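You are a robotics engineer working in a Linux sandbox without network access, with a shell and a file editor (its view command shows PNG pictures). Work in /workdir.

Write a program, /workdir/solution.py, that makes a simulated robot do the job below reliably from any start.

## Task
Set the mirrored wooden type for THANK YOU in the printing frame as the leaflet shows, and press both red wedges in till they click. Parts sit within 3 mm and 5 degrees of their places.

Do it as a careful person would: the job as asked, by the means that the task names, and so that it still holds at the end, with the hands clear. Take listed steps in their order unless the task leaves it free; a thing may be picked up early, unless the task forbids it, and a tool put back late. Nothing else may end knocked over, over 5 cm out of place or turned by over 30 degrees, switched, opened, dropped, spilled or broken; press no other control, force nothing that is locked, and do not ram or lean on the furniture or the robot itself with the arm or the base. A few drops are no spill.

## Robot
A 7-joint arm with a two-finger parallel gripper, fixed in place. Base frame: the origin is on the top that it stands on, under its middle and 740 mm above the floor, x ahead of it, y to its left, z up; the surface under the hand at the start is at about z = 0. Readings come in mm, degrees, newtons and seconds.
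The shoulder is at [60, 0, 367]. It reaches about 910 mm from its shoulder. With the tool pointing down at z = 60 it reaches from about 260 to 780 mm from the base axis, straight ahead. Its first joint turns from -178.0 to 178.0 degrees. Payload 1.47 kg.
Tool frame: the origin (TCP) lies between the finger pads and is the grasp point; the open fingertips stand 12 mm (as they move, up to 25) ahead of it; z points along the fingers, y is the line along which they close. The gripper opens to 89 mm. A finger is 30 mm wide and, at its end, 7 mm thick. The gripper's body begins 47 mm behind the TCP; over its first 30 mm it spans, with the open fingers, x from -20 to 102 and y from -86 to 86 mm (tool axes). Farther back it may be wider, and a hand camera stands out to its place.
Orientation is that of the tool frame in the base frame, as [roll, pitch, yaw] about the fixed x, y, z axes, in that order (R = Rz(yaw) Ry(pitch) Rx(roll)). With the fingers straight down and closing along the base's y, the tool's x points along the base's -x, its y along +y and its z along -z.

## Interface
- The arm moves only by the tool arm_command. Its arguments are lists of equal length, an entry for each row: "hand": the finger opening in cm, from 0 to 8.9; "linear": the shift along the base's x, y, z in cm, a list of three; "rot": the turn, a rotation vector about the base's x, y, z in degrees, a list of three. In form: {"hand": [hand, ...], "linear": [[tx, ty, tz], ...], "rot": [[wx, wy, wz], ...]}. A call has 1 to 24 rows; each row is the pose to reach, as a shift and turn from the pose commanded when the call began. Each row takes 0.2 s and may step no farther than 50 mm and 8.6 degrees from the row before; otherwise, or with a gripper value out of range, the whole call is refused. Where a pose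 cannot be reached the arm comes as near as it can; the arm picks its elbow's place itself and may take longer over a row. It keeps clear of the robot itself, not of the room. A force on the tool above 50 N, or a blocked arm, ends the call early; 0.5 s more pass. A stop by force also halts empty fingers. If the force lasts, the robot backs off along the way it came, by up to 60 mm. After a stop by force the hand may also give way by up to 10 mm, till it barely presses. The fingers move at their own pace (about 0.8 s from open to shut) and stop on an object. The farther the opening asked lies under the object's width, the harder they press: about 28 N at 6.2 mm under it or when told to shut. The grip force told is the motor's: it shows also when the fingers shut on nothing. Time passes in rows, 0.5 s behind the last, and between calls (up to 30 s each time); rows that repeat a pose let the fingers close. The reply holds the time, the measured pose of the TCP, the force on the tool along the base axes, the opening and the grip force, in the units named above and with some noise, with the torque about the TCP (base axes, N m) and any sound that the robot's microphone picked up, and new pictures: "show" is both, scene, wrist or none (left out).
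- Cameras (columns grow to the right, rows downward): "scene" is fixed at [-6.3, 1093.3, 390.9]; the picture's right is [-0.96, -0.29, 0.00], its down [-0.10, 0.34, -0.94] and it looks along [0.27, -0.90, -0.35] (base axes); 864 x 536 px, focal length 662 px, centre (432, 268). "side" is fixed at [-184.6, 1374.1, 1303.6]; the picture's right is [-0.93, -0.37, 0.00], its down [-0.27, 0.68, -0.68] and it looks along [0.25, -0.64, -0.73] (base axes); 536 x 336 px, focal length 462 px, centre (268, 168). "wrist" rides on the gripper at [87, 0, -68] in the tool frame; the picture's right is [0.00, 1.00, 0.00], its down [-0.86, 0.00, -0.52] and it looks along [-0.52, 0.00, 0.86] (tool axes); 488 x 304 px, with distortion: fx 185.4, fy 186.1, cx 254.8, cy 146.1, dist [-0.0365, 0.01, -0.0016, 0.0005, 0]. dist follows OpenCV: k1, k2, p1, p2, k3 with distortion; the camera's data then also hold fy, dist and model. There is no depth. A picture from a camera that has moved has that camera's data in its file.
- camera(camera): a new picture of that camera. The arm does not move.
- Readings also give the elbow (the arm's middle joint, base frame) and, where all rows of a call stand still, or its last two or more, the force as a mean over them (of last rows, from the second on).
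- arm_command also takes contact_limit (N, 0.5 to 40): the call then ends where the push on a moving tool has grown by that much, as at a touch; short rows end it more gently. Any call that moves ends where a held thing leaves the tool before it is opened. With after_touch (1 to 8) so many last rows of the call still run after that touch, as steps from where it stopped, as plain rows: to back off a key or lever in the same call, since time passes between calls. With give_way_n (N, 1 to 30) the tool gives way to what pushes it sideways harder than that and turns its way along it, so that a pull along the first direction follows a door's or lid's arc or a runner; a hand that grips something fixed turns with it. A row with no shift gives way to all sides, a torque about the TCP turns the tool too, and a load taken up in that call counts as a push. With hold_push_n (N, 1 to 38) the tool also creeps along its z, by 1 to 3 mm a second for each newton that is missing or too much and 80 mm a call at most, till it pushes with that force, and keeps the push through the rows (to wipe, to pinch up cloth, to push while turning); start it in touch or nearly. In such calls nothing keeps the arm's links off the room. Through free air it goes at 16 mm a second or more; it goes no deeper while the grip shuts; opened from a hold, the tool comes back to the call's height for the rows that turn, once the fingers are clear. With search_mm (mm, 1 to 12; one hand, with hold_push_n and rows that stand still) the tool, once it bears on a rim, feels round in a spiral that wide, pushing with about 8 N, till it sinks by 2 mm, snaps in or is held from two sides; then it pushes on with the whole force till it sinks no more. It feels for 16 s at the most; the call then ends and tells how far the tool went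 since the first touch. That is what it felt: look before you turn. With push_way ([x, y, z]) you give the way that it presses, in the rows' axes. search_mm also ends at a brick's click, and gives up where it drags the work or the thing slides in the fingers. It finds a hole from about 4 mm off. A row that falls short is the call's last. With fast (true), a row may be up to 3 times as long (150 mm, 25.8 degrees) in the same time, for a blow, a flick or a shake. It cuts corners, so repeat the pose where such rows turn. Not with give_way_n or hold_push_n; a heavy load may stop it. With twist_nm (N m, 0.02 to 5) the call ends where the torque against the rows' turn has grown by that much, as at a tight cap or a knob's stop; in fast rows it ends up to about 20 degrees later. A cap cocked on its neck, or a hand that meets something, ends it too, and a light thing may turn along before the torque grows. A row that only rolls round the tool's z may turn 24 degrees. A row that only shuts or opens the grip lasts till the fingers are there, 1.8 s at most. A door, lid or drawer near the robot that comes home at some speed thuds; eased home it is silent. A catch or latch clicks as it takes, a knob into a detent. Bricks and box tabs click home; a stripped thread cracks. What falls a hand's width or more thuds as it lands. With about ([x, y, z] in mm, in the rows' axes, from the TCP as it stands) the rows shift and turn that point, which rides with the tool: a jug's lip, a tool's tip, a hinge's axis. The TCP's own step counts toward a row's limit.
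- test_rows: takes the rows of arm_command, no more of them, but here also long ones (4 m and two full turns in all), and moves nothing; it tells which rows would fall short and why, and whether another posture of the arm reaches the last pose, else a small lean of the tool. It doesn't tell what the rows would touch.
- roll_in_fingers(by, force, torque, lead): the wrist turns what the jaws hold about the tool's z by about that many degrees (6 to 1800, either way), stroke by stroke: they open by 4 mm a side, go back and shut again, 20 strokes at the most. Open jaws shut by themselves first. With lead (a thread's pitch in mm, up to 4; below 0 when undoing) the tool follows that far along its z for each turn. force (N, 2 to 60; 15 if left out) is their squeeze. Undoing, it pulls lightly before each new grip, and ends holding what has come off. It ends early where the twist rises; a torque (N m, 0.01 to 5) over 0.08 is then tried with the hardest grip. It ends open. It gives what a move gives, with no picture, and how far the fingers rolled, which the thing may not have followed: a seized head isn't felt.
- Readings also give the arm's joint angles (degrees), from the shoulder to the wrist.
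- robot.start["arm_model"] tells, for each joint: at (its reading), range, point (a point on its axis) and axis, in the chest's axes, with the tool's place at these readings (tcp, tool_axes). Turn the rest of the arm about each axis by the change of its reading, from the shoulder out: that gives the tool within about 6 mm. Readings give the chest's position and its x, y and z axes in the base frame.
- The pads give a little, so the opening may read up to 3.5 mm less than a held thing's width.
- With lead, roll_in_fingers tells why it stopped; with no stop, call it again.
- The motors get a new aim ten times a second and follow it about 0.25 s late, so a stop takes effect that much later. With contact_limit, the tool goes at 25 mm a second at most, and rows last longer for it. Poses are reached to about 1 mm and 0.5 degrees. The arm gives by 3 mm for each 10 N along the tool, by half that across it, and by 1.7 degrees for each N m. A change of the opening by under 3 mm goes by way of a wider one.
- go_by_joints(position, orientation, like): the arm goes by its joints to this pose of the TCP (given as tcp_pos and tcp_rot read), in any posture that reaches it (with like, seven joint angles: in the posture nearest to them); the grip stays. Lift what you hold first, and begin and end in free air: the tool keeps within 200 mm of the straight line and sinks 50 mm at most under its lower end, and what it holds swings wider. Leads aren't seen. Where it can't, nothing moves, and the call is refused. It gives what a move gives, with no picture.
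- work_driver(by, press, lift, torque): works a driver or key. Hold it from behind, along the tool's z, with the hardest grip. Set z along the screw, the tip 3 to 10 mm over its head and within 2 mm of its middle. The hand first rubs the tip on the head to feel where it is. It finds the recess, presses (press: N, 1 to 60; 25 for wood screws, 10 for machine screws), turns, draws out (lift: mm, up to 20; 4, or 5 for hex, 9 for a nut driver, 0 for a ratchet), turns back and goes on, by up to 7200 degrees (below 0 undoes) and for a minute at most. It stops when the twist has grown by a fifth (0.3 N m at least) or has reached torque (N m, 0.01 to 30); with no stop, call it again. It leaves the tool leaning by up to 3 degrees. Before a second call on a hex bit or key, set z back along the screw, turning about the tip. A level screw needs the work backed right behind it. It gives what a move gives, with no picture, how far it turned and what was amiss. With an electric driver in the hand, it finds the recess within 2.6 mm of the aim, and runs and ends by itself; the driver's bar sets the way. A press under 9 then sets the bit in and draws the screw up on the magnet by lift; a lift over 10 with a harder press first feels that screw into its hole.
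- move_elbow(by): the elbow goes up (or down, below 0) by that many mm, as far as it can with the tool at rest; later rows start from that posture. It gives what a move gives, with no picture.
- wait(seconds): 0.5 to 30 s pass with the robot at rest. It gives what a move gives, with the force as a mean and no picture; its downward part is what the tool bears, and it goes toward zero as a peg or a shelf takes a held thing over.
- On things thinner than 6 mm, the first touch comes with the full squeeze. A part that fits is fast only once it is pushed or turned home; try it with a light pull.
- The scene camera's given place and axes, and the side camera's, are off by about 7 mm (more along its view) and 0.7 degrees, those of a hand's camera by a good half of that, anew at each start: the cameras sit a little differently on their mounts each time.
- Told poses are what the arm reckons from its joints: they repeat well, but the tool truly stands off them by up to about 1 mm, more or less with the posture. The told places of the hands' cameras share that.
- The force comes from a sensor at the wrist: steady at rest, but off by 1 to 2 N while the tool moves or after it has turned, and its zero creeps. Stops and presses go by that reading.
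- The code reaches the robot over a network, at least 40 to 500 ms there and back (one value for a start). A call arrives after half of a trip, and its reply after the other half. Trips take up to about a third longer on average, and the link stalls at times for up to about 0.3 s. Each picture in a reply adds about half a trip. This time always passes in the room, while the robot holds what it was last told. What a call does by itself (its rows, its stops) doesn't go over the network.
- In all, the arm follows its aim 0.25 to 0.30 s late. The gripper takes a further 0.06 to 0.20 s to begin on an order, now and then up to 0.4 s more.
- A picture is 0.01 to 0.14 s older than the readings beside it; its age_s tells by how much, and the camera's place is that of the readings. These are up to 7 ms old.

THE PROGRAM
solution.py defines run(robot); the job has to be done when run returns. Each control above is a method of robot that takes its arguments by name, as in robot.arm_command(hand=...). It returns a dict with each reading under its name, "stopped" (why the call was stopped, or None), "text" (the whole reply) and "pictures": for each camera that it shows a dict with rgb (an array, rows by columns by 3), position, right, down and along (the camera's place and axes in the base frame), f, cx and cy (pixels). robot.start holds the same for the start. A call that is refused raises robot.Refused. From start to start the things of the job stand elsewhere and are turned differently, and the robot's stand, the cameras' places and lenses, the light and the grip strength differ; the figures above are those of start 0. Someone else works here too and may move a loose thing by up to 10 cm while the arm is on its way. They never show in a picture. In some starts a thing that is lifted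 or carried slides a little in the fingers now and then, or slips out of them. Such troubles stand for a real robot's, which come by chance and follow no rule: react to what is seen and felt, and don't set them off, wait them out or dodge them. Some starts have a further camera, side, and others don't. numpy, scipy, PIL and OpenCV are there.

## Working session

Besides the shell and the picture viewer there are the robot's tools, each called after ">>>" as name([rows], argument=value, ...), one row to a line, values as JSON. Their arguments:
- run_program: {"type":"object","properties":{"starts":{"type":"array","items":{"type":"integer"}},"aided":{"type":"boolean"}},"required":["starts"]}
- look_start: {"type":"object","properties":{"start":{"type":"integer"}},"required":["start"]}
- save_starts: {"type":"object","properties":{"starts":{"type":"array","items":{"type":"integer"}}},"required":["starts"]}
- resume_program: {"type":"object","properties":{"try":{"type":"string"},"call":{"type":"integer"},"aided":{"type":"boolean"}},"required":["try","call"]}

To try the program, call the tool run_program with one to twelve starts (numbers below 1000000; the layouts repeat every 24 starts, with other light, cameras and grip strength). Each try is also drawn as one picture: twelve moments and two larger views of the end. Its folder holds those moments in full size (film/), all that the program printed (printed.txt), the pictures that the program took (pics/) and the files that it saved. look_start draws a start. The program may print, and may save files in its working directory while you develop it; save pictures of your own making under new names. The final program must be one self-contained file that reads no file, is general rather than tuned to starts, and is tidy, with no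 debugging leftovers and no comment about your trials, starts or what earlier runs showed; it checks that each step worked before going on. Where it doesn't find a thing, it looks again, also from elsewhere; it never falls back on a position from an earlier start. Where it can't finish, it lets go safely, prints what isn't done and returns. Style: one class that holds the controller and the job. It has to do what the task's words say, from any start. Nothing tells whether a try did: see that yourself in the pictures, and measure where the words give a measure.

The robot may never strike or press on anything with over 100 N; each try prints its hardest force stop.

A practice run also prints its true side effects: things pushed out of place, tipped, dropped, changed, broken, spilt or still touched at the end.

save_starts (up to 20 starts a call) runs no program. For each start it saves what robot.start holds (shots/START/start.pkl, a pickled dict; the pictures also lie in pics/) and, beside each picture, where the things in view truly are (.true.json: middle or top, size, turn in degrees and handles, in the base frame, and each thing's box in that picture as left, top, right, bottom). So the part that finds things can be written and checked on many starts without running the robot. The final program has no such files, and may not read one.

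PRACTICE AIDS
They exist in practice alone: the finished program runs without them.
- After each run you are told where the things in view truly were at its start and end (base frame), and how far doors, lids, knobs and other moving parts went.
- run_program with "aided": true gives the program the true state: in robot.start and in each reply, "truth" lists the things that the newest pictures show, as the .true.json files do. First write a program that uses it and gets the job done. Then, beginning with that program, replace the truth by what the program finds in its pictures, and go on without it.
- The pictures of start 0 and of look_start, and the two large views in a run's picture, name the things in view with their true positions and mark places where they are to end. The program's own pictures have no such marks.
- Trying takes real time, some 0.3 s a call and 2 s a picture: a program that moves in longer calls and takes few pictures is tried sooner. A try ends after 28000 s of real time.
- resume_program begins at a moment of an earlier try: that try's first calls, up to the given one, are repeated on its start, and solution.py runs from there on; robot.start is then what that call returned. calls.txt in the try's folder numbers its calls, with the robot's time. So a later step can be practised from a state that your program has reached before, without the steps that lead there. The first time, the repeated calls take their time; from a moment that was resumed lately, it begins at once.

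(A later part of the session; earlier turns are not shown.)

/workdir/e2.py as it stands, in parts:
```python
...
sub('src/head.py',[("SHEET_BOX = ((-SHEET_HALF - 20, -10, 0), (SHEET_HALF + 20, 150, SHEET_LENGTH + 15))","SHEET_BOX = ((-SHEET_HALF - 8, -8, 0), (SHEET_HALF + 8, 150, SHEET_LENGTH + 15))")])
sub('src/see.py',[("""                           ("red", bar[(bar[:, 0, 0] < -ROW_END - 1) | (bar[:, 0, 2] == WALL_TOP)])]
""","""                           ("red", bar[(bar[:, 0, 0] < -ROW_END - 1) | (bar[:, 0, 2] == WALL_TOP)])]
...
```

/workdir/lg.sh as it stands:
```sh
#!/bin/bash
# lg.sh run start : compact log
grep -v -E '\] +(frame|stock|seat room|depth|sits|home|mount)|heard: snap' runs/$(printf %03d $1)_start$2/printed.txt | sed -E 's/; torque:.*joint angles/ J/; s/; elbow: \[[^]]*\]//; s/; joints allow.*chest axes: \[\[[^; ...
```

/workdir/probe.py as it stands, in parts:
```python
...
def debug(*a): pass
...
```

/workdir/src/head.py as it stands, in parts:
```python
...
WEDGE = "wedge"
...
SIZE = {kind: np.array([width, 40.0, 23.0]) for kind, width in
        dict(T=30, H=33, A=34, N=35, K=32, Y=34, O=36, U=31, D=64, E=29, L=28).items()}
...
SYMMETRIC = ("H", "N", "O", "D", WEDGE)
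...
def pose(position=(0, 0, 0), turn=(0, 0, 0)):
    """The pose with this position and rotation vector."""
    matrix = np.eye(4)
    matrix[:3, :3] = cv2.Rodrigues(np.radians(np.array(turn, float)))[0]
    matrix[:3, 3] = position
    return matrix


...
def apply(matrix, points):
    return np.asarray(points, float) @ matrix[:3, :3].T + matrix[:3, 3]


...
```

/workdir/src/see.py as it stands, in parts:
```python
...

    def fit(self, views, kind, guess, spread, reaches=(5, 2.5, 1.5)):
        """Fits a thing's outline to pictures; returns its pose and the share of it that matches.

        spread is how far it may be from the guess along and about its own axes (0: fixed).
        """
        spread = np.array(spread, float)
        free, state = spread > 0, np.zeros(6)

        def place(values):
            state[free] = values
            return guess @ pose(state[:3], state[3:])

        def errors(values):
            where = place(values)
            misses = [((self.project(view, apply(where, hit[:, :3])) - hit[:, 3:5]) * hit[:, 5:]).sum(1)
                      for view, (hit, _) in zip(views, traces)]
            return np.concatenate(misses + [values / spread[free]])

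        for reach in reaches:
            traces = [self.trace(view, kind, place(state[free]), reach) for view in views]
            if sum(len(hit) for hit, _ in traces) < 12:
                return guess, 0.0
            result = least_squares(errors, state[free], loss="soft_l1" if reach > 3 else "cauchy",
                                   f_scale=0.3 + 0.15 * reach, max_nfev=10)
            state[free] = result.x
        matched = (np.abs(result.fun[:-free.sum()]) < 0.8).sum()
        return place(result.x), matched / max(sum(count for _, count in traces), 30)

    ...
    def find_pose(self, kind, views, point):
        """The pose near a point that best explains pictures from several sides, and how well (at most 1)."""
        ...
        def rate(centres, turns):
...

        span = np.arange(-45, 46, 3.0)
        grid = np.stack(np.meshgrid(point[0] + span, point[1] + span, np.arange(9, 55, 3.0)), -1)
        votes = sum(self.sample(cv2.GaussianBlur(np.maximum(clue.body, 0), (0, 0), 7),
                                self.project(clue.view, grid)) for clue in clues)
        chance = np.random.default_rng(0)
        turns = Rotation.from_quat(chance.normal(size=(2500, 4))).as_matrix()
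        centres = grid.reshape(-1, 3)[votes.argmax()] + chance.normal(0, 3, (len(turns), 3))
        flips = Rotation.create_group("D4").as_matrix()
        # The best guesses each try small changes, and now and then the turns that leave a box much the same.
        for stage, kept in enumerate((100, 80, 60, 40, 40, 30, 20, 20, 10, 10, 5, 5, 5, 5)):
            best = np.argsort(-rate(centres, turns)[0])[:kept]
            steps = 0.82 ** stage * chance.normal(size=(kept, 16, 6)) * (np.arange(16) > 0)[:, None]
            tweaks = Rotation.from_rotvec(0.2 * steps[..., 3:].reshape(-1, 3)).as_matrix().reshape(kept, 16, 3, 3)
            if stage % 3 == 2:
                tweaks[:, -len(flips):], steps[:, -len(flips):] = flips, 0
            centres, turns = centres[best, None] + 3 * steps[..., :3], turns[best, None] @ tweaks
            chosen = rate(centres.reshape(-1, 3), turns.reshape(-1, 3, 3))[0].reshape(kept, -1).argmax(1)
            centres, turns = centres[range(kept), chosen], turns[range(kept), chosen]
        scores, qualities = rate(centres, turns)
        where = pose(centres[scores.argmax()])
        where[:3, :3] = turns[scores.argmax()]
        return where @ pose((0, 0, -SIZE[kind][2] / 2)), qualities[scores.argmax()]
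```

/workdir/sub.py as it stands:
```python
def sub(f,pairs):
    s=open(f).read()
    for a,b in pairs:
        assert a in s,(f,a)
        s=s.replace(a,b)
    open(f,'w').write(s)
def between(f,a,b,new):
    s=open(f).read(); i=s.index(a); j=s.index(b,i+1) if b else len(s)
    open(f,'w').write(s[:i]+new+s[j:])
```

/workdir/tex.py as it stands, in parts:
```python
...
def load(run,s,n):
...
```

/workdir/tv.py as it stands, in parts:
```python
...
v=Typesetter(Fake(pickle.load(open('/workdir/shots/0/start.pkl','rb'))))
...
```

```bash
cd /workdir && ./lg.sh 12 14 200 | tail -70; ls runs/012_start{1,7,14,20}/exam*
```

```text
[388] grip [-0. 0.8 0.2] [ 0. 0.5 -0.2] 0.82 (0, 0, 0)
[405] pick U [406.7 640.4 11.5] -32.12 tilt 0.00 0.96 open 47.00 twist 3.71 z [ 4.6 7.4 -99.6] stage [0. 0. 1.]
[414] put down [389.8 529.5 0. ] twist 0.00 z [ 4.6 7.4 -99.6] tilt 0.00
[422] down 0.17 [0.5 0.1 0.5]
[430] pick U [389.8 529.7 11.5] -31.63 tilt 0.00 0.93 open 56.00 twist -90.05 z [ 0. 0. -100.] stage False
[443] grip [-1.5 0.7 0. ] [-0. 0.7 0.2] 0.76 (0, 0, 0)
[459] pick D [337.4 238.5 11.5] 99.69 tilt 0.00 0.91 open 56.00 twist -59.00 z [ 0. 0. -100.] stage False
[470] grip [-0. 1.2 0. ] [-0. 0.4 -0.2] 0.90 (0, 0, 0)
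[488] pick wedge [406.9 363.1 10.5] 17.26 tilt 0.00 0.99 open 55.00 twist 28.50 z [ 0. 0. -100.] stage False
[499] grip [-0.7 0.3 0.1] [0. 0. 0.5] 0.84 (0, 0, 0)
[514] pick wedge [332.2 618.7 10.5] 10.36 tilt 0.00 1.00 open 55.00 twist 55.19 z [ 0. 0. -100.] stage False
wedge: the fingers did not close on the piece.
[524] search wedge [342.4 620.6 60.4] 4 0 8
[526] search wedge [336.8 717.5 12. ] 3 0 8
[552] examined wedge [338.9 715.4 12. ] views 61 4 -> [339.9 716.1 11.6] up [-26.9 -10. -95.8] yaw -33.26 q 0.62 2
[552] test [334.6 704.6 36.5] 146.86 would fall short: row 2, 3, 4, 5, 6, 7, 8, 9, 10, 11, 12, 13 (row 2: the arm is stretched; short by 2.0 mm and 3.0 degrees; another posture of the arm reaches the 
[552] test [335.6 698.4 36. ] 145.89 would fall short: row 2, 3, 4, 5, 6, 7, 8, 9, 10, 11, 12, 13, 14 (row 2: the arm is stretched; short by 2.0 mm and 3.0 degrees; another posture of the arm reaches 
[552] test [331.8 706.3 36.5] 162.11 would fall short: row 3, 4, 5, 6, 7, 8, 9, 10, 11, 12, 13 (row 3: the arm is stretched; short by 5.0 mm and 14.0 degrees; another posture of the arm reaches the la
[552] test [337.7 703.6 36.5] 131.61 would fall short: row 3, 4, 5, 6, 7, 8, 9, 10, 11, 12, 13, 14 (row 3: the arm is stretched; short by 4.0 mm and 10.0 degrees; another posture of the arm reaches th
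[563] test [334.6 704.6 36.5] 146.86 would fall short: row 10, 11, 12 (row 10: the arm is stretched; short by 3.0 mm and 5.0 degrees; another posture of the arm reaches the last pose)
[563] test [335.6 698.4 36. ] 145.89 would fall short: row 10, 11, 12 (row 10: the arm is stretched; short by 4.0 mm and 5.0 degrees; another posture of the arm reaches the last pose)
[563] test [331.8 706.3 36.5] 162.11 would fall short: row 10, 11, 12, 13 (row 10: the arm is stretched; short by 3.0 mm and 10.0 degrees; another posture of the arm reaches the last pose)
[563] test [337.7 703.6 36.5] 131.61 would fall short: row 11 (row 11: the arm is stretched; short by 3.0 mm and 3.0 degrees; another posture of the arm reaches the last pose)
[563] pick wedge [339.9 716.1 11.6] -33.26 tilt 163.32 0.62 open 26.00 twist -37.05 z [ 6. 78.3 -61.9] stage [-0. -1. -0.]
[576] put down [163.2 542.8 21.9] twist 0.00 z [ -8.2 -43.1 -89.9] tilt 98.00
[586] down 1.21 [ 0. 0.2 -0.6]
[589] search wedge [159.3 521.9 12. ] 3 0 8
[611] examined wedge [160.4 526.4 12. ] views 68 4 -> [162.1 533.4 18.2] up [ -1.5 -100. 2.7] yaw -21.36 q 0.67 3
[622] pick wedge [162.1 533.4 18.2] -21.36 tilt 88.45 0.67 open 32.00 twist 10.75 z [-20. -45.8 -86.6] stage [0. 0. 1.]
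[632] put down [ 77.4 538.1 2.9] twist 0.00 z [ 2.5 77.1 -63.7] tilt 8.00
[641] down 2.29 [ 0.1 -0.2 0.7]
[645] straighten [141.2, 42.9, -46.9, 131.8, 164.9, 33.8, -135.3]
[656] -> [65.0, -12.2, 0.8, 122.7, 0.1, 69.3, -135.3]
[656] search wedge [110.6 534.2 12. ] 4 0 8
[674] examined wedge [ 78.2 539.4 12. ] views 75 4 -> [ 77.2 538.7 12.9] up [-78.6 0.7 -61.8] yaw 178.85 q 0.69 4
[683] pick wedge [ 77.2 538.7 12.9] 178.85 tilt 128.21 0.69 open 55.00 twist 90.19 z [ -0. -0.7 -100. ] stage [-1. -0. -0.]
[693] put down [145.5 503.6 10.6] twist 0.00 z [ -8.4 -49.6 -86.4] tilt 98.00
[702] down 4.72 [ 0.2 -0.4 0.3]
[706] search wedge [148.2 514.8 12. ] 4 0 8
[727] examined wedge [147.5 511.9 12. ] views 82 4 -> [146.3 509.2 8.5] up [ 94.7 -0.1 -32.1] yaw -100.47 q 0.70 5
[737] pick wedge [146.3 509.2 8.5] -100.47 tilt 108.75 0.70 open 55.00 twist 0.95 z [ -0.1 0. -100. ] stage [1. 0. 0.]
[746] put down [ 83.4 442.7 7.4] twist 0.00 z [ 1.7 32.1 -94.7] tilt 90.00
[753] down 1.45 [0.4 0.1 0.7]
[757] search wedge [ 85.2 457.6 12. ] 4 0 8
[777] examined wedge [ 84.6 460.4 12. ] views 89 4 -> [ 84.5 457.7 8.1] up [ 96.2 0.1 -27.2] yaw -94.22 q 0.70 6
[786] pick wedge [ 84.5 457.7 8.1] -94.22 tilt 105.78 0.70 open 55.00 twist 1.10 z [ 0.1 -0. -100. ] stage [1. 0. 0.]
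[796] put down [117.9 524.1 7.8] twist 0.00 z [ 3. 27. -96.2] tilt 90.00
[803] down 1.02 [ 0.3 -0.1 0. ]
[806] search wedge [119.7 538.6 12. ] 5 0 8
[828] examined wedge [119.4 541.1 12. ] views 96 4 -> [118.7 538.4 8.6] up [-94.7 -0.2 -32. ] yaw 82.59 q 0.70 7
[837] pick wedge [118.7 538.4 8.6] 82.59 tilt 108.68 0.70 open 55.00 twist 1.04 z [ 0.2 -0. -100. ] stage [-1. -0. -0.]
wedge: the piece slipped out of the fingers.
[847] search wedge [116.5 554.6 12. ] 5 0 8
[869] examined wedge [116.3 555.7 12. ] views 103 4 -> [116.1 553.1 8.1] up [100. -0.5 2.7] yaw -59.94 q 0.66 8
[882] !! t: 882.2; tcp_pos: [94.1, 553.7, 86.3]; tcp_rot: [179.7, -43.5, 2.0]; force: [0.1, -0.3, 0.0] J: [99.8, 90.0, 24.7, 27.6, 112.3, -85.1, -58.8]; out of reach, approached as far as the arm can:
wedge: the arm was stopped (out of reach).
[882] straighten [99.8, 90.0, 24.7, 27.6, 112.3, -85.1, -58.8]
[888] !! t: 887.7; tcp_pos: [221.2, 393.7, 346.6]; tcp_rot: [-179.9, -4.0, 114.3]; force: [0.4, 0.1, 0.4] J: [16.0, 63.1, 103.4, 97.2, 118.4, -94.6, -175.7]; out of reach, approached as far as the arm
wedge: the arm was stopped (out of reach).
[888] straighten [16.0, 63.1, 103.4, 97.2, 118.4, -94.6, -175.7]
[889] !! t: 888.8; tcp_pos: [220.9, 393.4, 346.3]; tcp_rot: [-180.0, -3.8, 114.1]; force: [-0.4, 0.0, 0.0] J: [16.0, 62.9, 103.3, 97.3, 118.5, -94.6, -175.4]; out of reach, approached as far as the ar
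wedge: the arm was stopped (out of reach).
[889] straighten [16.0, 62.9, 103.3, 97.3, 118.5, -94.6, -175.4]
[890] !! t: 890.1; tcp_pos: [219.8, 392.2, 345.5]; tcp_rot: [179.5, -4.0, 114.7]; force: [-0.1, -0.7, 0.1] J: [15.6, 62.9, 103.6, 98.3, 118.3, -94.1, -175.5]; out of reach, approached as far as the ar
wedge: the arm was stopped (out of reach).
[890] straighten [15.6, 62.9, 103.6, 98.3, 118.3, -94.1, -175.5]
[891] !! t: 891.2; tcp_pos: [219.7, 392.6, 344.9]; tcp_rot: [179.6, -4.0, 115.1]; force: [0.0, -0.1, 0.2] J: [15.6, 63.0, 103.6, 98.3, 118.2, -94.1, -175.9]; out of reach, approached as far as the arm
wedge: the arm was stopped (out of reach).
Not done: wedge could not be set. Still to set: wedge.
[893] cpu 88.13 views 103
runs/012_start1/exam1.pkl
runs/012_start1/exam10.pkl
runs/012_start1/exam11.pkl
runs/012_start1/exam12.pkl
runs/012_start1/exam13.pkl
runs/012_start1/exam14.pkl
runs/012_start1/exam15.pkl
runs/012_start1/exam2.pkl
runs/012_start1/exam3.pkl
runs/012_start1/exam4.pkl
runs/012_start1/exam5.pkl
runs/012_start1/exam6.pkl
runs/012_start1/exam7.pkl
runs/012_start1/exam8.pkl
runs/012_start1/exam9.pkl
runs/012_start14/exam1.pkl
runs/012_start14/exam2.pkl
runs/012_start14/exam3.pkl
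runs/012_start14/exam4.pkl
runs/012_start14/exam5.pkl
runs/012_start14/exam6.pkl
runs/012_start14/exam7.pkl
runs/012_start14/exam8.pkl
runs/012_start20/exam1.pkl
runs/012_start20/exam2.pkl
runs/012_start20/exam3.pkl
runs/012_start20/exam4.pkl
runs/012_start20/exam5.pkl
runs/012_start20/exam6.pkl
runs/012_start7/exam1.pkl
runs/012_start7/exam2.pkl
runs/012_start7/exam3.pkl
```

```bash
cd /workdir && ./lg.sh 12 20 200 | tail -45; echo; ./lg.sh 12 1 200 | tail -40
```

```text
[459] -> [27.3, 8.1, 0.8, 100.1, 0.0, 71.6, 65.0]
[459] search wedge [415.8 246.6 12. ] 3 0 9
[462] search wedge [411.4 284.8 12. ] 2 0 9
[464] search wedge [575.4 93.1 12. ] 1 0 9
[483] examined wedge [575.8 90.4 12. ] views 55 4 -> [575.4 91.9 9.1] up [-81.8 -1. 57.5] yaw -171.39 q 0.60 2
[493] pick wedge [575.4 91.9 9.1] -171.39 tilt 54.93 0.60 open 65.00 twist 1.30 z [ 33.6 6.2 -94. ] stage [0. 0. 1.]
[502] put down [601. 12.3 0.8] twist 0.00 z [-45.3 -1. -89.2] tilt 8.00
[509] down 1.78 [0. 0.2 0.4]
[513] search wedge [590.9 11.3 12. ] 2 0 9
[533] examined wedge [588.7 11.7 12. ] views 62 4 -> [585.5 11.7 9.2] up [ 89.9 -0.1 -43.8] yaw -176.01 q 0.57 3
[542] pick wedge [585.5 11.7 9.2] -176.01 tilt 115.98 0.57 open 55.00 twist -2.66 z [ -0. 0.1 -100. ] stage [1. 0. 0.]
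[551] put down [578.2 93.4 7.2] twist 0.00 z [ 43.1 7.8 -89.9] tilt 90.00
[558] down 5.06 [-0.1 -0.4 0.3]
[561] search wedge [585.7 95. 74.7] 4 0 9
[581] examined wedge [595.5 96.5 12. ] views 69 4 -> [593.4 96.5 8.9] up [81.6 1.9 57.8] yaw 6.03 q 0.57 4
[593] pick wedge [593.4 96.5 8.9] 6.03 tilt 54.67 0.57 open 65.00 twist 3.86 z [ 33.8 5.7 -94. ] stage [0. 0. 1.]
[602] put down [506.7 96.7 1.1] twist 0.00 z [-43.9 -9.5 -89.4] tilt 8.00
[609] down 1.42 [-0.1 0.1 0.7]
[613] search wedge [496.9 94.2 12. ] 4 0 9
[632] examined wedge [494.2 93.9 12. ] views 76 4 -> [492.4 93. 9.4] up [81.5 1.5 57.9] yaw 11.13 q 0.49 5
[642] pick wedge [492.4 93. 9.4] 11.13 tilt 54.59 0.49 open 65.00 twist 0.69 z [ 33.2 8.2 -94. ] stage [0. 0. 1.]
[652] put down [420.6 97.3 0.6] twist 0.00 z [-43.2 -11.7 -89.4] tilt 8.00
[659] down 2.21 [-0.1 0.3 0.5]
[662] search wedge [409.3 94.2 12. ] 4 0 9
[682] examined wedge [407.3 93.9 12. ] views 83 4 -> [405.4 92.9 9. ] up [81.7 2.5 57.6] yaw 13.46 q 0.66 6
[692] pick wedge [405.4 92.9 9. ] 13.46 tilt 54.82 0.66 open 65.00 twist 1.03 z [ 32.6 10.7 -93.9] stage [0. 0. 1.]
[701] put down [353.2 156.1 0.6] twist 0.00 z [-39.8 -21.2 -89.2] tilt 8.00
[708] down 1.35 [ 0.1 -0.1 0.6]
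[712] straighten [-5.3, 64.6, 51.9, 97.7, 136.3, -72.7, -143.0]
[715] !! t: 715.1; tcp_pos: [422.1, 193.2, 198.1]; tcp_rot: [-180.0, 16.2, 82.6]; force: [-0.2, 0.3, -0.4] J: [-10.9, 70.3, 81.7, 101.2, 109.4, -94.6, -175.6]; out of reach, approached as far as the a
wedge: the arm was stopped (out of reach).
[715] straighten [-10.9, 70.3, 81.7, 101.2, 109.4, -94.6, -175.6]
[718] !! t: 717.6; tcp_pos: [421.5, 193.2, 199.3]; tcp_rot: [179.7, 15.8, 82.5]; force: [0.0, 0.1, -0.2] J: [-11.3, 70.0, 81.9, 101.8, 109.3, -94.3, -175.4]; out of reach, approached as far as the arm
wedge: the arm was stopped (out of reach).
[718] straighten [-11.3, 70.0, 81.9, 101.8, 109.3, -94.3, -175.4]
[720] !! t: 719.9; tcp_pos: [420.7, 193.9, 199.1]; tcp_rot: [179.7, 15.8, 83.0]; force: [0.1, -0.1, -0.1] J: [-11.3, 70.0, 82.0, 102.1, 109.3, -94.2, -175.6]; out of reach, approached as far as the ar
wedge: the arm was stopped (out of reach).
[720] straighten [-11.3, 70.0, 82.0, 102.1, 109.3, -94.2, -175.6]
[722] !! t: 722.1; tcp_pos: [420.8, 193.8, 200.3]; tcp_rot: [179.7, 15.8, 83.0]; force: [0.0, 0.0, -0.1] J: [-11.3, 69.9, 82.1, 102.0, 109.3, -94.3, -175.6]; out of reach, approached as far as the arm
wedge: the arm was stopped (out of reach).
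[722] straighten [-11.3, 69.9, 82.1, 102.0, 109.3, -94.3, -175.6]
[724] !! t: 724.5; tcp_pos: [420.3, 193.8, 201.1]; tcp_rot: [179.0, 15.6, 83.3]; force: [0.0, 0.1, -0.1] J: [-11.5, 69.4, 82.2, 102.9, 109.0, -94.0, -175.4]; out of reach, approached as far as the arm
wedge: the arm was stopped (out of reach).
Not done: wedge could not be set. Still to set: wedge, wedge.
[726] cpu 70.51 views 89

[1075] search D [738.9 245.2 0. ] 0 0 8
[1078] search D [418.9 245. 0. ] 0 0 7
[1083] search D [518. -59.3 0. ] 0 0 6
[1086] search D [455.8 362.7 12. ] 1 0 6
[1094] search D [467.5 243.2 12. ] 1 0 6
[1096] search D [496.3 362.5 12. ] 0 0 6
[1098] search D [677.7 433.3 0. ] 0 0 5
[1101] search D [677.9 57.1 0. ] 0 0 4
[1106] search D [320.2 -59.4 0. ] 0 0 3
[1110] search D [549.7 340.8 12. ] 0 0 3
[1116] search D [159.9 432.9 0. ] 0 0 2
[1119] search D [ 98.9 244.8 0. ] 0 0 1
[1121] search D [160.2 56.7 0. ] 0 0 0
D: the piece was not found.
[1126] search D [265.6 116.6 256.1] 0 0 9
[1133] search D [336.1 396.8 12. ] 3 0 9
[1136] search D [530.5 213.8 12. ] 3 0 9
[1139] search D [447.8 248.6 12. ] 3 0 9
[1159] examined D [483.9 242.8 12. ] views 233 4 -> [479.7 264.9 41.4] up [ 4.2 -0.6 -99.9] yaw 15.99 q 0.06 13
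[1179] examined D [433. 242.3 12. ] views 237 4 -> [474.8 265.3 42.6] up [ 2.8 6.2 99.8] yaw 178.68 q 0.23 14
[1179] search D [478.2 345.5 12. ] 6 0 9
[1188] search D [532.7 324.6 12. ] 5 0 9
[1190] search D [568.3 278.1 12. ] 4 0 9
[1192] search D [548.9 457.9 12. ] 3 0 9
[1194] search D [748.5 278.3 12. ] 2 0 9
[1197] search D [ 85.8 286.8 12. ] 1 0 9
[1204] search D [ 171.1 -105. 12. ] 0 0 9
[1204] search D [ 98.9 244.8 0. ] 0 0 8
[1206] search D [418.9 245. 0. ] 0 0 7
[1227] examined D [466.7 250.7 12. ] views 249 4 -> [475.2 262.5 42.8] up [ 3.8 6.2 99.7] yaw -178.15 q 0.16 15
[1227] search D [159.9 432.9 0. ] 0 0 6
[1237] search D [160.2 56.7 0. ] 0 0 5
[1244] search D [320.2 -59.4 0. ] 0 0 4
[1250] search D [518. -59.3 0. ] 0 0 3
[1252] search D [677.9 57.1 0. ] 0 0 2
[1255] search D [738.9 245.2 0. ] 0 0 1
[1260] search D [677.7 433.3 0. ] 0 0 0
D: the piece was not found.
Not done: D could not be set. Still to set: D, wedge, wedge.
[1267] cpu 260.93 views 256
```

```bash
cd /workdir && cp -r src src_012 && python3 - <<'E'
from sub import *
sub('src/see.py',[
('''    def fit(self, views, kind, guess, spread, reaches=(5, 2.5, 1.5)):
        """Fits a thing's outline to pictures; returns its pose and the share of it that matches.

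        spread is how far it may be from the guess along and about its own axes (0: fixed).
''','''    def fit(self, views, kind, guess, spread, reaches=(5, 2.5, 1.5), slack=0.8):
        """Fits a thing's outline to pictures; returns its pose and the share that is within slack pixels.

        spread is how far it may be from the guess along and about its own axes (0: fixed).
'''),
("matched = (np.abs(result.fun[:-free.sum()]) < 0.8).sum()","matched = (np.abs(result.fun[:-free.sum()]) < slack).sum()"),
('''        scores, qualities = rate(centres, turns)
        where = pose(centres[scores.argmax()])
        where[:3, :3] = turns[scores.argmax()]
        return where @ pose((0, 0, -SIZE[kind][2] / 2)), qualities[scores.argmax()]
''','''        best = rate(centres, turns)[0].argmax()
        rough, middle = pose(centres[best]), pose((0, 0, SIZE[kind][2] / 2))
        rough[:3, :3] = turns[best]
        # The outline tells apart those ways of lying that fill the pictures alike.
        ways = [(0, angle, 0) for angle in range(0, 360, 20)] if kind == WEDGE else flips.as_rotvec(degrees=True)
        fits = [self.fit(views, kind, rough @ pose(turn=way) @ inv(middle), (3, 3, 3, 8, 12, 8), (3, 2, 1.5), 0.55)
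                for way in ways]
        poses, shares = (np.array(column) for column in zip(*fits))
        qualities = rate((poses @ middle)[:, :3, 3], poses[:, :3, :3])[1]
        self.fits = poses, shares, qualities  # debug(
        best = np.argmax(shares + 0.5 * qualities)
        return poses[best], shares[best]
'''),
('flips = Rotation.create_group("D4").as_matrix()','flips = Rotation.create_group("D4")'),
('tweaks[:, -len(flips):], steps[:, -len(flips):] = flips, 0','tweaks[:, -len(flips):], steps[:, -len(flips):] = flips.as_matrix(), 0'),
])
E
cat > t9.py <<'E'
from tex import *
for a in sys.argv[1:]:
    p=a.split(','); kind,ws,pt=load(*map(int,p[:3]))
    if len(p)>3: kind=p[3]
    if len(p)>4: pt=np.array([float(p[4]),float(p[5]),12])
    t=time.time(); where,q=v.find_pose(kind,ws,pt)
    mid=(0,0,SIZE[kind][2]/2)
    res=sorted(zip(v.fits[1],v.fits[2],v.fits[0]),key=lambda r:-r[0]-0.5*r[1])
    keep=[]
    for r in res:
        if all(r[2][:3,2]@k[2][:3,2]<0.9 or (kind not in SYMMETRIC and r[2][:3,0]@k[2][:3,0]<0.9) for k in keep): keep.append(r)
    print(a,kind,len(ws),f'{time.time()-t:.1f}s',apply(keep[0][2],mid).round(1),' | '.join(f's{s:.2f} q{so:.2f} up{f[2,:3].round(2)}' for s,so,f in keep[:3]),flush=True)
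E
(python3 t9.py $(for n in $(seq 1 15); do echo 12,1,$n; done) > /tmp/a.txt &
python3 t9.py $(for n in $(seq 1 8); do echo 12,14,$n; done) $(for n in $(seq 1 6); do echo 12,20,$n; done) 12,7,1 12,7,2 12,7,3 > /tmp/b.txt; wait); cat /tmp/a.txt /tmp/b.txt; ls runs/012_start{2,18}/exam* 
```

```text
12,1,1 D 4 9.6s [475.2 265.7  43.1] s0.67 q0.20 up[-0.  0.  1.] | s0.37 q0.11 up[ 0.02  0.04 -1.  ]
12,1,2 D 4 7.8s [475.2 265.3  43.1] s0.68 q0.17 up[-0. -0.  1.] | s0.33 q0.08 up[-0.01  0.05 -1.  ]
12,1,3 D 4 8.2s [475.1 265.5  43.1] s0.68 q0.21 up[ 0. -0.  1.] | s0.40 q0.12 up[ 0.01  0.01 -1.  ]
12,1,4 D 4 8.0s [475.1 265.5  43. ] s0.67 q0.20 up[-0.  0.  1.] | s0.34 q0.11 up[-0.01 -0.03 -1.  ]
12,1,5 D 4 8.1s [475.  265.4  43.2] s0.69 q0.19 up[ 0. -0.  1.] | s0.38 q0.10 up[-0.   -0.08 -1.  ]
12,1,6 D 4 8.8s [475.  265.5  43.1] s0.65 q0.19 up[-0.  0.  1.] | s0.32 q0.10 up[-0.01 -0.05 -1.  ]
12,1,7 D 4 7.3s [475.1 265.4  43.1] s0.67 q0.20 up[ 0. -0.  1.] | s0.33 q0.11 up[-0.   -0.04 -1.  ]
12,1,8 D 4 8.9s [475.2 265.5  43.2] s0.66 q0.20 up[ 0. -0.  1.] | s0.33 q0.11 up[-0.01 -0.03 -1.  ]
12,1,9 D 4 8.6s [475.  265.3  43.3] s0.67 q0.19 up[0. 0. 1.] | s0.34 q0.10 up[ 0.02  0.03 -1.  ]
12,1,10 D 4 8.5s [475.1 265.4  43. ] s0.65 q0.19 up[-0.  0.  1.] | s0.34 q0.11 up[ 0.01  0.05 -1.  ]
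12,1,11 D 4 7.1s [475.4 265.4  43.2] s0.66 q0.20 up[-0. -0.  1.] | s0.34 q0.11 up[-0.02 -0.03 -1.  ]
12,1,12 D 4 6.6s [475.2 265.5  43.2] s0.70 q0.18 up[ 0. -0.  1.] | s0.38 q0.10 up[-0.   -0.04 -1.  ]
12,1,13 D 4 6.5s [474.9 265.5  43.1] s0.68 q0.19 up[-0.  0.  1.] | s0.32 q0.10 up[ 0.    0.06 -1.  ]
12,1,14 D 4 6.1s [475.1 265.6  43. ] s0.68 q0.21 up[ 0. -0.  1.] | s0.38 q0.12 up[ 0.01 -0.02 -1.  ]
12,1,15 D 4 6.1s [475.1 265.5  43.1] s0.67 q0.20 up[-0.  0.  1.] | s0.32 q0.11 up[ 0.01  0.04 -1.  ]
12,14,1 O 4 6.1s [237.4 430.2  24.4] s0.66 q0.46 up[ 0.01 -0.32  0.95] | s0.41 q0.39 up[ 0.06  0.32 -0.95]
12,14,2 wedge 4 5.4s [339.1 715.8   9.9] s0.92 q0.52 up[-0.01  0.    1.  ] | s0.66 q0.42 up[-1.   -0.01  0.04] | s0.56 q0.53 up[ 0.12 -0.02 -0.99]
12,14,3 wedge 4 5.8s [161.3 532.3  18.8] s0.89 q0.62 up[ 0.01  1.   -0.  ] | s0.64 q0.64 up[-0.    1.    0.01] | s0.64 q0.62 up[ 0.01  1.   -0.01]
12,14,4 wedge 4 5.2s [ 76.9 538.4   9.6] s0.91 q0.48 up[ 0. -0.  1.] | s0.57 q0.53 up[ 0.91 -0.01 -0.42] | s0.56 q0.52 up[-0.91 -0.   -0.41]
12,14,5 wedge 4 5.0s [146.8 508.1   7.6] s0.92 q0.60 up[-1.    0.   -0.05] | s0.73 q0.53 up[ 0.97 -0.   -0.26] | s0.57 q0.63 up[-0.59 -0.    0.81]
12,14,6 wedge 4 5.2s [ 84.5 456.3   7.6] s0.91 q0.62 up[ 1.    0.   -0.05] | s0.75 q0.55 up[-0.97  0.01 -0.25] | s0.55 q0.70 up[-0.61  0.01  0.79]
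12,14,7 wedge 4 4.4s [118.8 537.3   7.6] s0.90 q0.61 up[-1.   -0.   -0.05] | s0.76 q0.54 up[ 0.96 -0.   -0.26] | s0.53 q0.67 up[ 0.69 -0.   -0.73]
12,14,8 wedge 4 4.6s [116.3 552.4   7.5] s0.85 q0.63 up[ 1.    0.   -0.05] | s0.74 q0.47 up[-0.96  0.01 -0.27] | s0.55 q0.64 up[-0.67  0.02  0.74]
12,20,1 wedge 4 4.4s [679.3 235.6   9.9] s0.76 q0.19 up[0.01 0.   1.  ] | s0.57 q0.35 up[-0.5   0.01 -0.87] | s0.56 q0.10 up[-1.  0.  0.]
12,20,2 wedge 4 4.5s [575.7  93.2   7.8] s0.85 q0.42 up[ 1.   -0.   -0.07] | s0.74 q0.45 up[-0.98 -0.   -0.22] | s0.56 q0.51 up[-0.63  0.   -0.78]
12,20,3 wedge 4 5.7s [586.9  11.9   7.8] s0.88 q0.44 up[-1.   -0.   -0.06] | s0.78 q0.47 up[ 0.98 -0.   -0.21] | s0.58 q0.52 up[ 0.59 -0.   -0.81]
12,20,4 wedge 4 4.2s [593.9  96.4   7.8] s0.88 q0.40 up[-1.   -0.   -0.06] | s0.78 q0.42 up[ 0.98 -0.   -0.21] | s0.50 q0.49 up[ 0.61 -0.02 -0.79]
12,20,5 wedge 4 4.7s [492.4  93.7   7.8] s0.88 q0.33 up[-1.   -0.   -0.06] | s0.76 q0.23 up[ 0.97 -0.   -0.26] | s0.58 q0.35 up[-0.53 -0.02  0.85]
12,20,6 wedge 4 5.5s [405.6  93.7   7.6] s0.90 q0.47 up[ 1.    0.   -0.06] | s0.78 q0.40 up[-0.97  0.   -0.26] | s0.57 q0.55 up[-0.61  0.   -0.79]
12,7,1 H 4 5.5s [403.5 230.8  16.5] s0.60 q0.58 up[ 1.   -0.    0.01] | s0.46 q0.41 up[ 1.   -0.01  0.06]
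12,7,2 Y 4 5.9s [212.3 237.4  19.3] s0.53 q0.38 up[0.03 0.   1.  ] | s0.52 q0.31 up[-0.05  0.02 -1.  ] | s0.52 q0.31 up[ 0.05 -0.02 -1.  ]
12,7,3 O 4 5.9s [222.6 348.9  26.3] s0.56 q0.51 up[0.11 0.32 0.94] | s0.36 q0.40 up[-0.09  0.33 -0.94]ls: cannot access 'runs/012_start2/exam*': No such file or directory
ls: cannot access 'runs/012_start18/exam*': No such file or directory
```

```bash
cd /workdir && (python3 t9.py 12,1,1,D,430,200 12,1,2,K,440,280 12,1,3,O,400,250 12,1,4,wedge,330,250 12,1,4,K 12,14,1,D 12,14,1,T 12,14,1,wedge > /tmp/a.txt &
python3 t9.py 12,7,1,D 12,7,1,K 12,7,1,T 12,7,2,A 12,7,2,wedge,330,280 12,7,3,U 12,14,2,T 12,20,1,T,600,200  > /tmp/b.txt; wait); cat /tmp/a.txt /tmp/b.txt; ./lg.sh 12 7 200 | grep -B6 -A6 examined
```

```text
12,1,1,D,430,200 D 4 8.8s [475.2 265.7  43.1] s0.66 q0.19 up[-0.  0.  1.] | s0.39 q0.10 up[ 0.02  0.03 -1.  ]
12,1,2,K,440,280 K 4 5.7s [475.2 259.7  40.5] s0.21 q0.02 up[ 0.09 -0.08 -0.99] | s0.21 q0.02 up[-0.09  0.07 -0.99] | s0.17 q-0.06 up[-0.16 -0.14 -0.98]
12,1,3,O,400,250 O 4 6.0s [459.2 264.9  41. ] s0.24 q-0.03 up[-0.13  0.01 -0.99] | s0.12 q-0.23 up[-0.05 -0.07  1.  ]
12,1,4,wedge,330,250 wedge 4 4.9s [322.  211.6  26.8] s0.34 q-0.32 up[0.06 0.   1.  ] | s0.22 q-0.34 up[0.52 0.01 0.86] | s0.19 q-0.31 up[-0.96 -0.01  0.28]
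12,1,4,K K 4 6.1s [461.  269.5  42.8] s0.21 q-0.02 up[-0.01  0.01  1.  ] | s0.17 q0.02 up[-0.08  0.08 -0.99] | s0.17 q0.02 up[ 0.08 -0.08 -0.99]
12,14,1,D D 4 8.1s [240.2 420.6  30.8] s0.22 q-0.04 up[-0.51  0.08 -0.86] | s0.18 q-0.09 up[-0.44 -0.    0.9 ]
12,14,1,T T 4 5.4s [235.6 433.3  22. ] s0.40 q0.35 up[-0.36 -0.   -0.93] | s0.40 q0.35 up[ 0.36  0.   -0.93] | s0.24 q0.29 up[-0.04 -0.21  0.98]
12,14,1,wedge wedge 4 3.5s [270.8 471.1  25.1] s0.28 q-0.39 up[ 1.    0.02 -0.09] | s0.24 q-0.50 up[-0.18 -0.01 -0.98] | s0.26 q-0.63 up[-0.93  0.   -0.36]
12,7,1,D D 4 8.5s [401.  223.8  30.8] s0.20 q-0.06 up[-0.86  0.03 -0.51] | s0.20 q-0.17 up[ 0.88 -0.01  0.48]
12,7,1,K K 4 5.7s [403.5 231.   16.9] s0.50 q0.52 up[ 1.    0.01 -0.  ] | s0.45 q0.52 up[-1.    0.01  0.01] | s0.51 q0.39 up[ 1.   -0.01  0.07]
12,7,1,T T 4 5.2s [404.5 233.   17.6] s0.53 q0.45 up[-1.    0.01  0.04] | s0.51 q0.45 up[ 1.   -0.01  0.03] | s0.42 q0.54 up[1.   0.01 0.  ]
12,7,2,A A 4 5.5s [212.6 237.3  18.6] s0.53 q0.31 up[ 0.05 -0.02 -1.  ] | s0.53 q0.31 up[-0.05  0.02 -1.  ] | s0.36 q0.41 up[ 0.03  0.19 -0.98]
12,7,2,wedge,330,280 wedge 4 4.1s [395.5 310.3  18.8] s0.47 q-0.77 up[-0.66 -0.62 -0.41] | s0.29 q-0.43 up[-0.7  -0.69  0.2 ] | s0.40 q-0.67 up[ 0.1  -0.63 -0.77]
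12,7,3,U U 4 5.8s [227.4 349.8  27.2] s0.36 q0.32 up[-0.28 -0.19 -0.94] | s0.36 q0.32 up[ 0.28  0.19 -0.94] | s0.29 q0.44 up[-0.09 -0.32  0.94]
12,14,2,T T 4 4.8s [286.7 777.1  81.1] s0.03 q-0.04 up[-0.56 -0.83  0.01] | s0.04 q-0.08 up[ 0.79 -0.61  0.  ] | s0.04 q-0.10 up[-0.79  0.61 -0.05]
12,20,1,T,600,200 T 4 5.6s [583.8 232.   40.7] s0.10 q-0.37 up[-0.   -0.51 -0.86] | s0.10 q-0.37 up[ 0.    0.51 -0.86] | s0.11 q-0.39 up[ 0.45 -0.1  -0.89]
[71] pick H [177.4 80.3 11.5] 38.93 tilt 0.00 0.86 open 50.00 twist -4.12 z [-32.9 -26.6 -90.6] stage [0. 0. 1.]
[79] put down [407.3 226.6 1. ] twist -29.13 z [-15.5 -30.5 -94. ] tilt 5.00
H: the piece slipped out of the fingers.
[82] !! t: 82.4; tcp_pos: [412.9, 237.1, 78.7]; tcp_rot: [-179.9, 20.0, 63.1]; force: [0.2, 0.0, 0.1] J: [67.2, 34.4, -30.1, 120.2, 11.4, 48.5, -33.1]; stopped in row 1: the held thing left the tool; 
H: the arm was stopped (stopped in row 1: the held thing left the tool; the commanded pose is now the measured one).
[84] search H [400.9 226.2 12. ] 3 3 7
[104] examined H [402.3 227.6 12. ] views 16 4 -> [403.5 231.1 15.5] up [99.9 2.3 -2.6] yaw 61.99 q 0.60 1
[111] pick H [403.5 231.1 15.5] 61.99 tilt 91.48 0.60 open 56.00 twist 150.18 z [ 13.4 31.5 -93.9] stage [0. 0. 1.]
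[119] put down [367.2 386. 5.7] twist 0.00 z [ 47.3 59.5 -65. ] tilt 22.00
[132] down -0.07 [-0.4 0.1 0.5]
[138] pick H [370.1 388.8 11.5] 50.14 tilt 0.00 0.94 open 56.00 twist 1.29 z [ 0. 0. -100.] stage False
[148] grip [-0.4 0.6 -0.1] [ 0. 1. -0.2] 0.83 (0, 0, 0)
[158] straighten [-12.4, 9.8, 54.3, 157.3, -27.1, 19.7, -23.1]
--
[349] pick Y [265.1 42.7 11.5] 25.12 tilt 0.00 0.96 open 56.00 twist -13.42 z [ 0. 0. -100.] stage False
[363] grip [-1.1 -0.1 -1.4] [-0. -0.3 0. ] 0.90 (0, 0, 0)
Y: the piece does not sit right.
[389] straighten [129.1, 12.0, -61.7, 163.0, 44.1, 15.3, 37.2]
[395] -> [54.8, -18.6, 1.7, 128.7, 0.4, 70.1, 36.8]
[395] search Y [205. 239.5 12. ] 0 1 7
[411] examined Y [205.6 235. 12. ] views 48 4 -> [211.6 237. 20. ] up [ 5. -0.9 99.9] yaw -88.64 q 0.52 2
[421] pick Y [211.6 237. 20. ] -88.64 tilt 2.89 0.52 open 60.00 twist 56.16 z [ 0.1 -5. -99.9] stage [0. 0. 1.]
[429] put down [ 42.7 329.6 -0.3] twist 60.03 z [ 0.7 0.5 -100. ] tilt 0.00
[436] down 1.40 [0. 0.3 0.4]
[443] pick Y [ 43.7 328. 11.5] -56.68 tilt 0.00 0.95 open 56.00 twist -30.39 z [ 0. 0. -100.] stage False
[453] grip [-0.7 0.4 -0.9] [0. 1.6 0.1] 0.91 (0, 0, 0)
[464] straighten [12.4, -0.1, 45.5, 165.2, -2.3, 16.3, -29.9]
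[468] -> [57.7, -18.8, -1.2, 128.9, -0.5, 69.8, -29.6]
[471] pick O [300.1 437.4 11.5] 156.87 tilt 0.00 0.94 open 56.00 twist -95.63 z [ 0. 0. -100.] stage False
[481] !! t: 481.1; tcp_pos: [222.4, 296.2, 81.5]; tcp_rot: [179.8, -0.1, 97.5]; force: [-0.6, 0.2, 0.3] J: [71.2, 11.4, -8.3, 155.7, 7.0, 12.9, -41.3]; stopped in row 10: the held thing left the tool;
O: the piece slipped out of the fingers.
[481] search O [222.5 296.2 61.5] 4 1 7
[499] examined O [228.4 352.2 12. ] views 60 4 -> [222.5 348.8 27. ] up [12.1 30.2 94.6] yaw -70.47 q 0.51 3
[508] pick O [222.5 348.8 27. ] -70.47 tilt 18.97 0.51 open 52.00 twist 46.87 z [ 3.8 -11.4 -99.3] stage [0. 0. 1.]
[516] put down [262.8 454.9 -0.3] twist 44.40 z [-28.4 -10.9 -95.3] tilt 0.00
[522] down 0.36 [-0.3 0. 0.6]
[530] pick O [263.5 454.3 11.5] 110.96 tilt 0.00 0.95 open 56.00 twist -45.09 z [ 0. 0. -100.] stage False
[540] grip [-0.6 0.8 0.2] [ 0. 1.3 -0.2] 0.73 (0, 0, 0)
[557] pick U [129.4 295.8 11.5] 178.58 tilt 0.00 0.92 open 50.00 twist 77.76 z [ 0. 0. -100.] stage False
```

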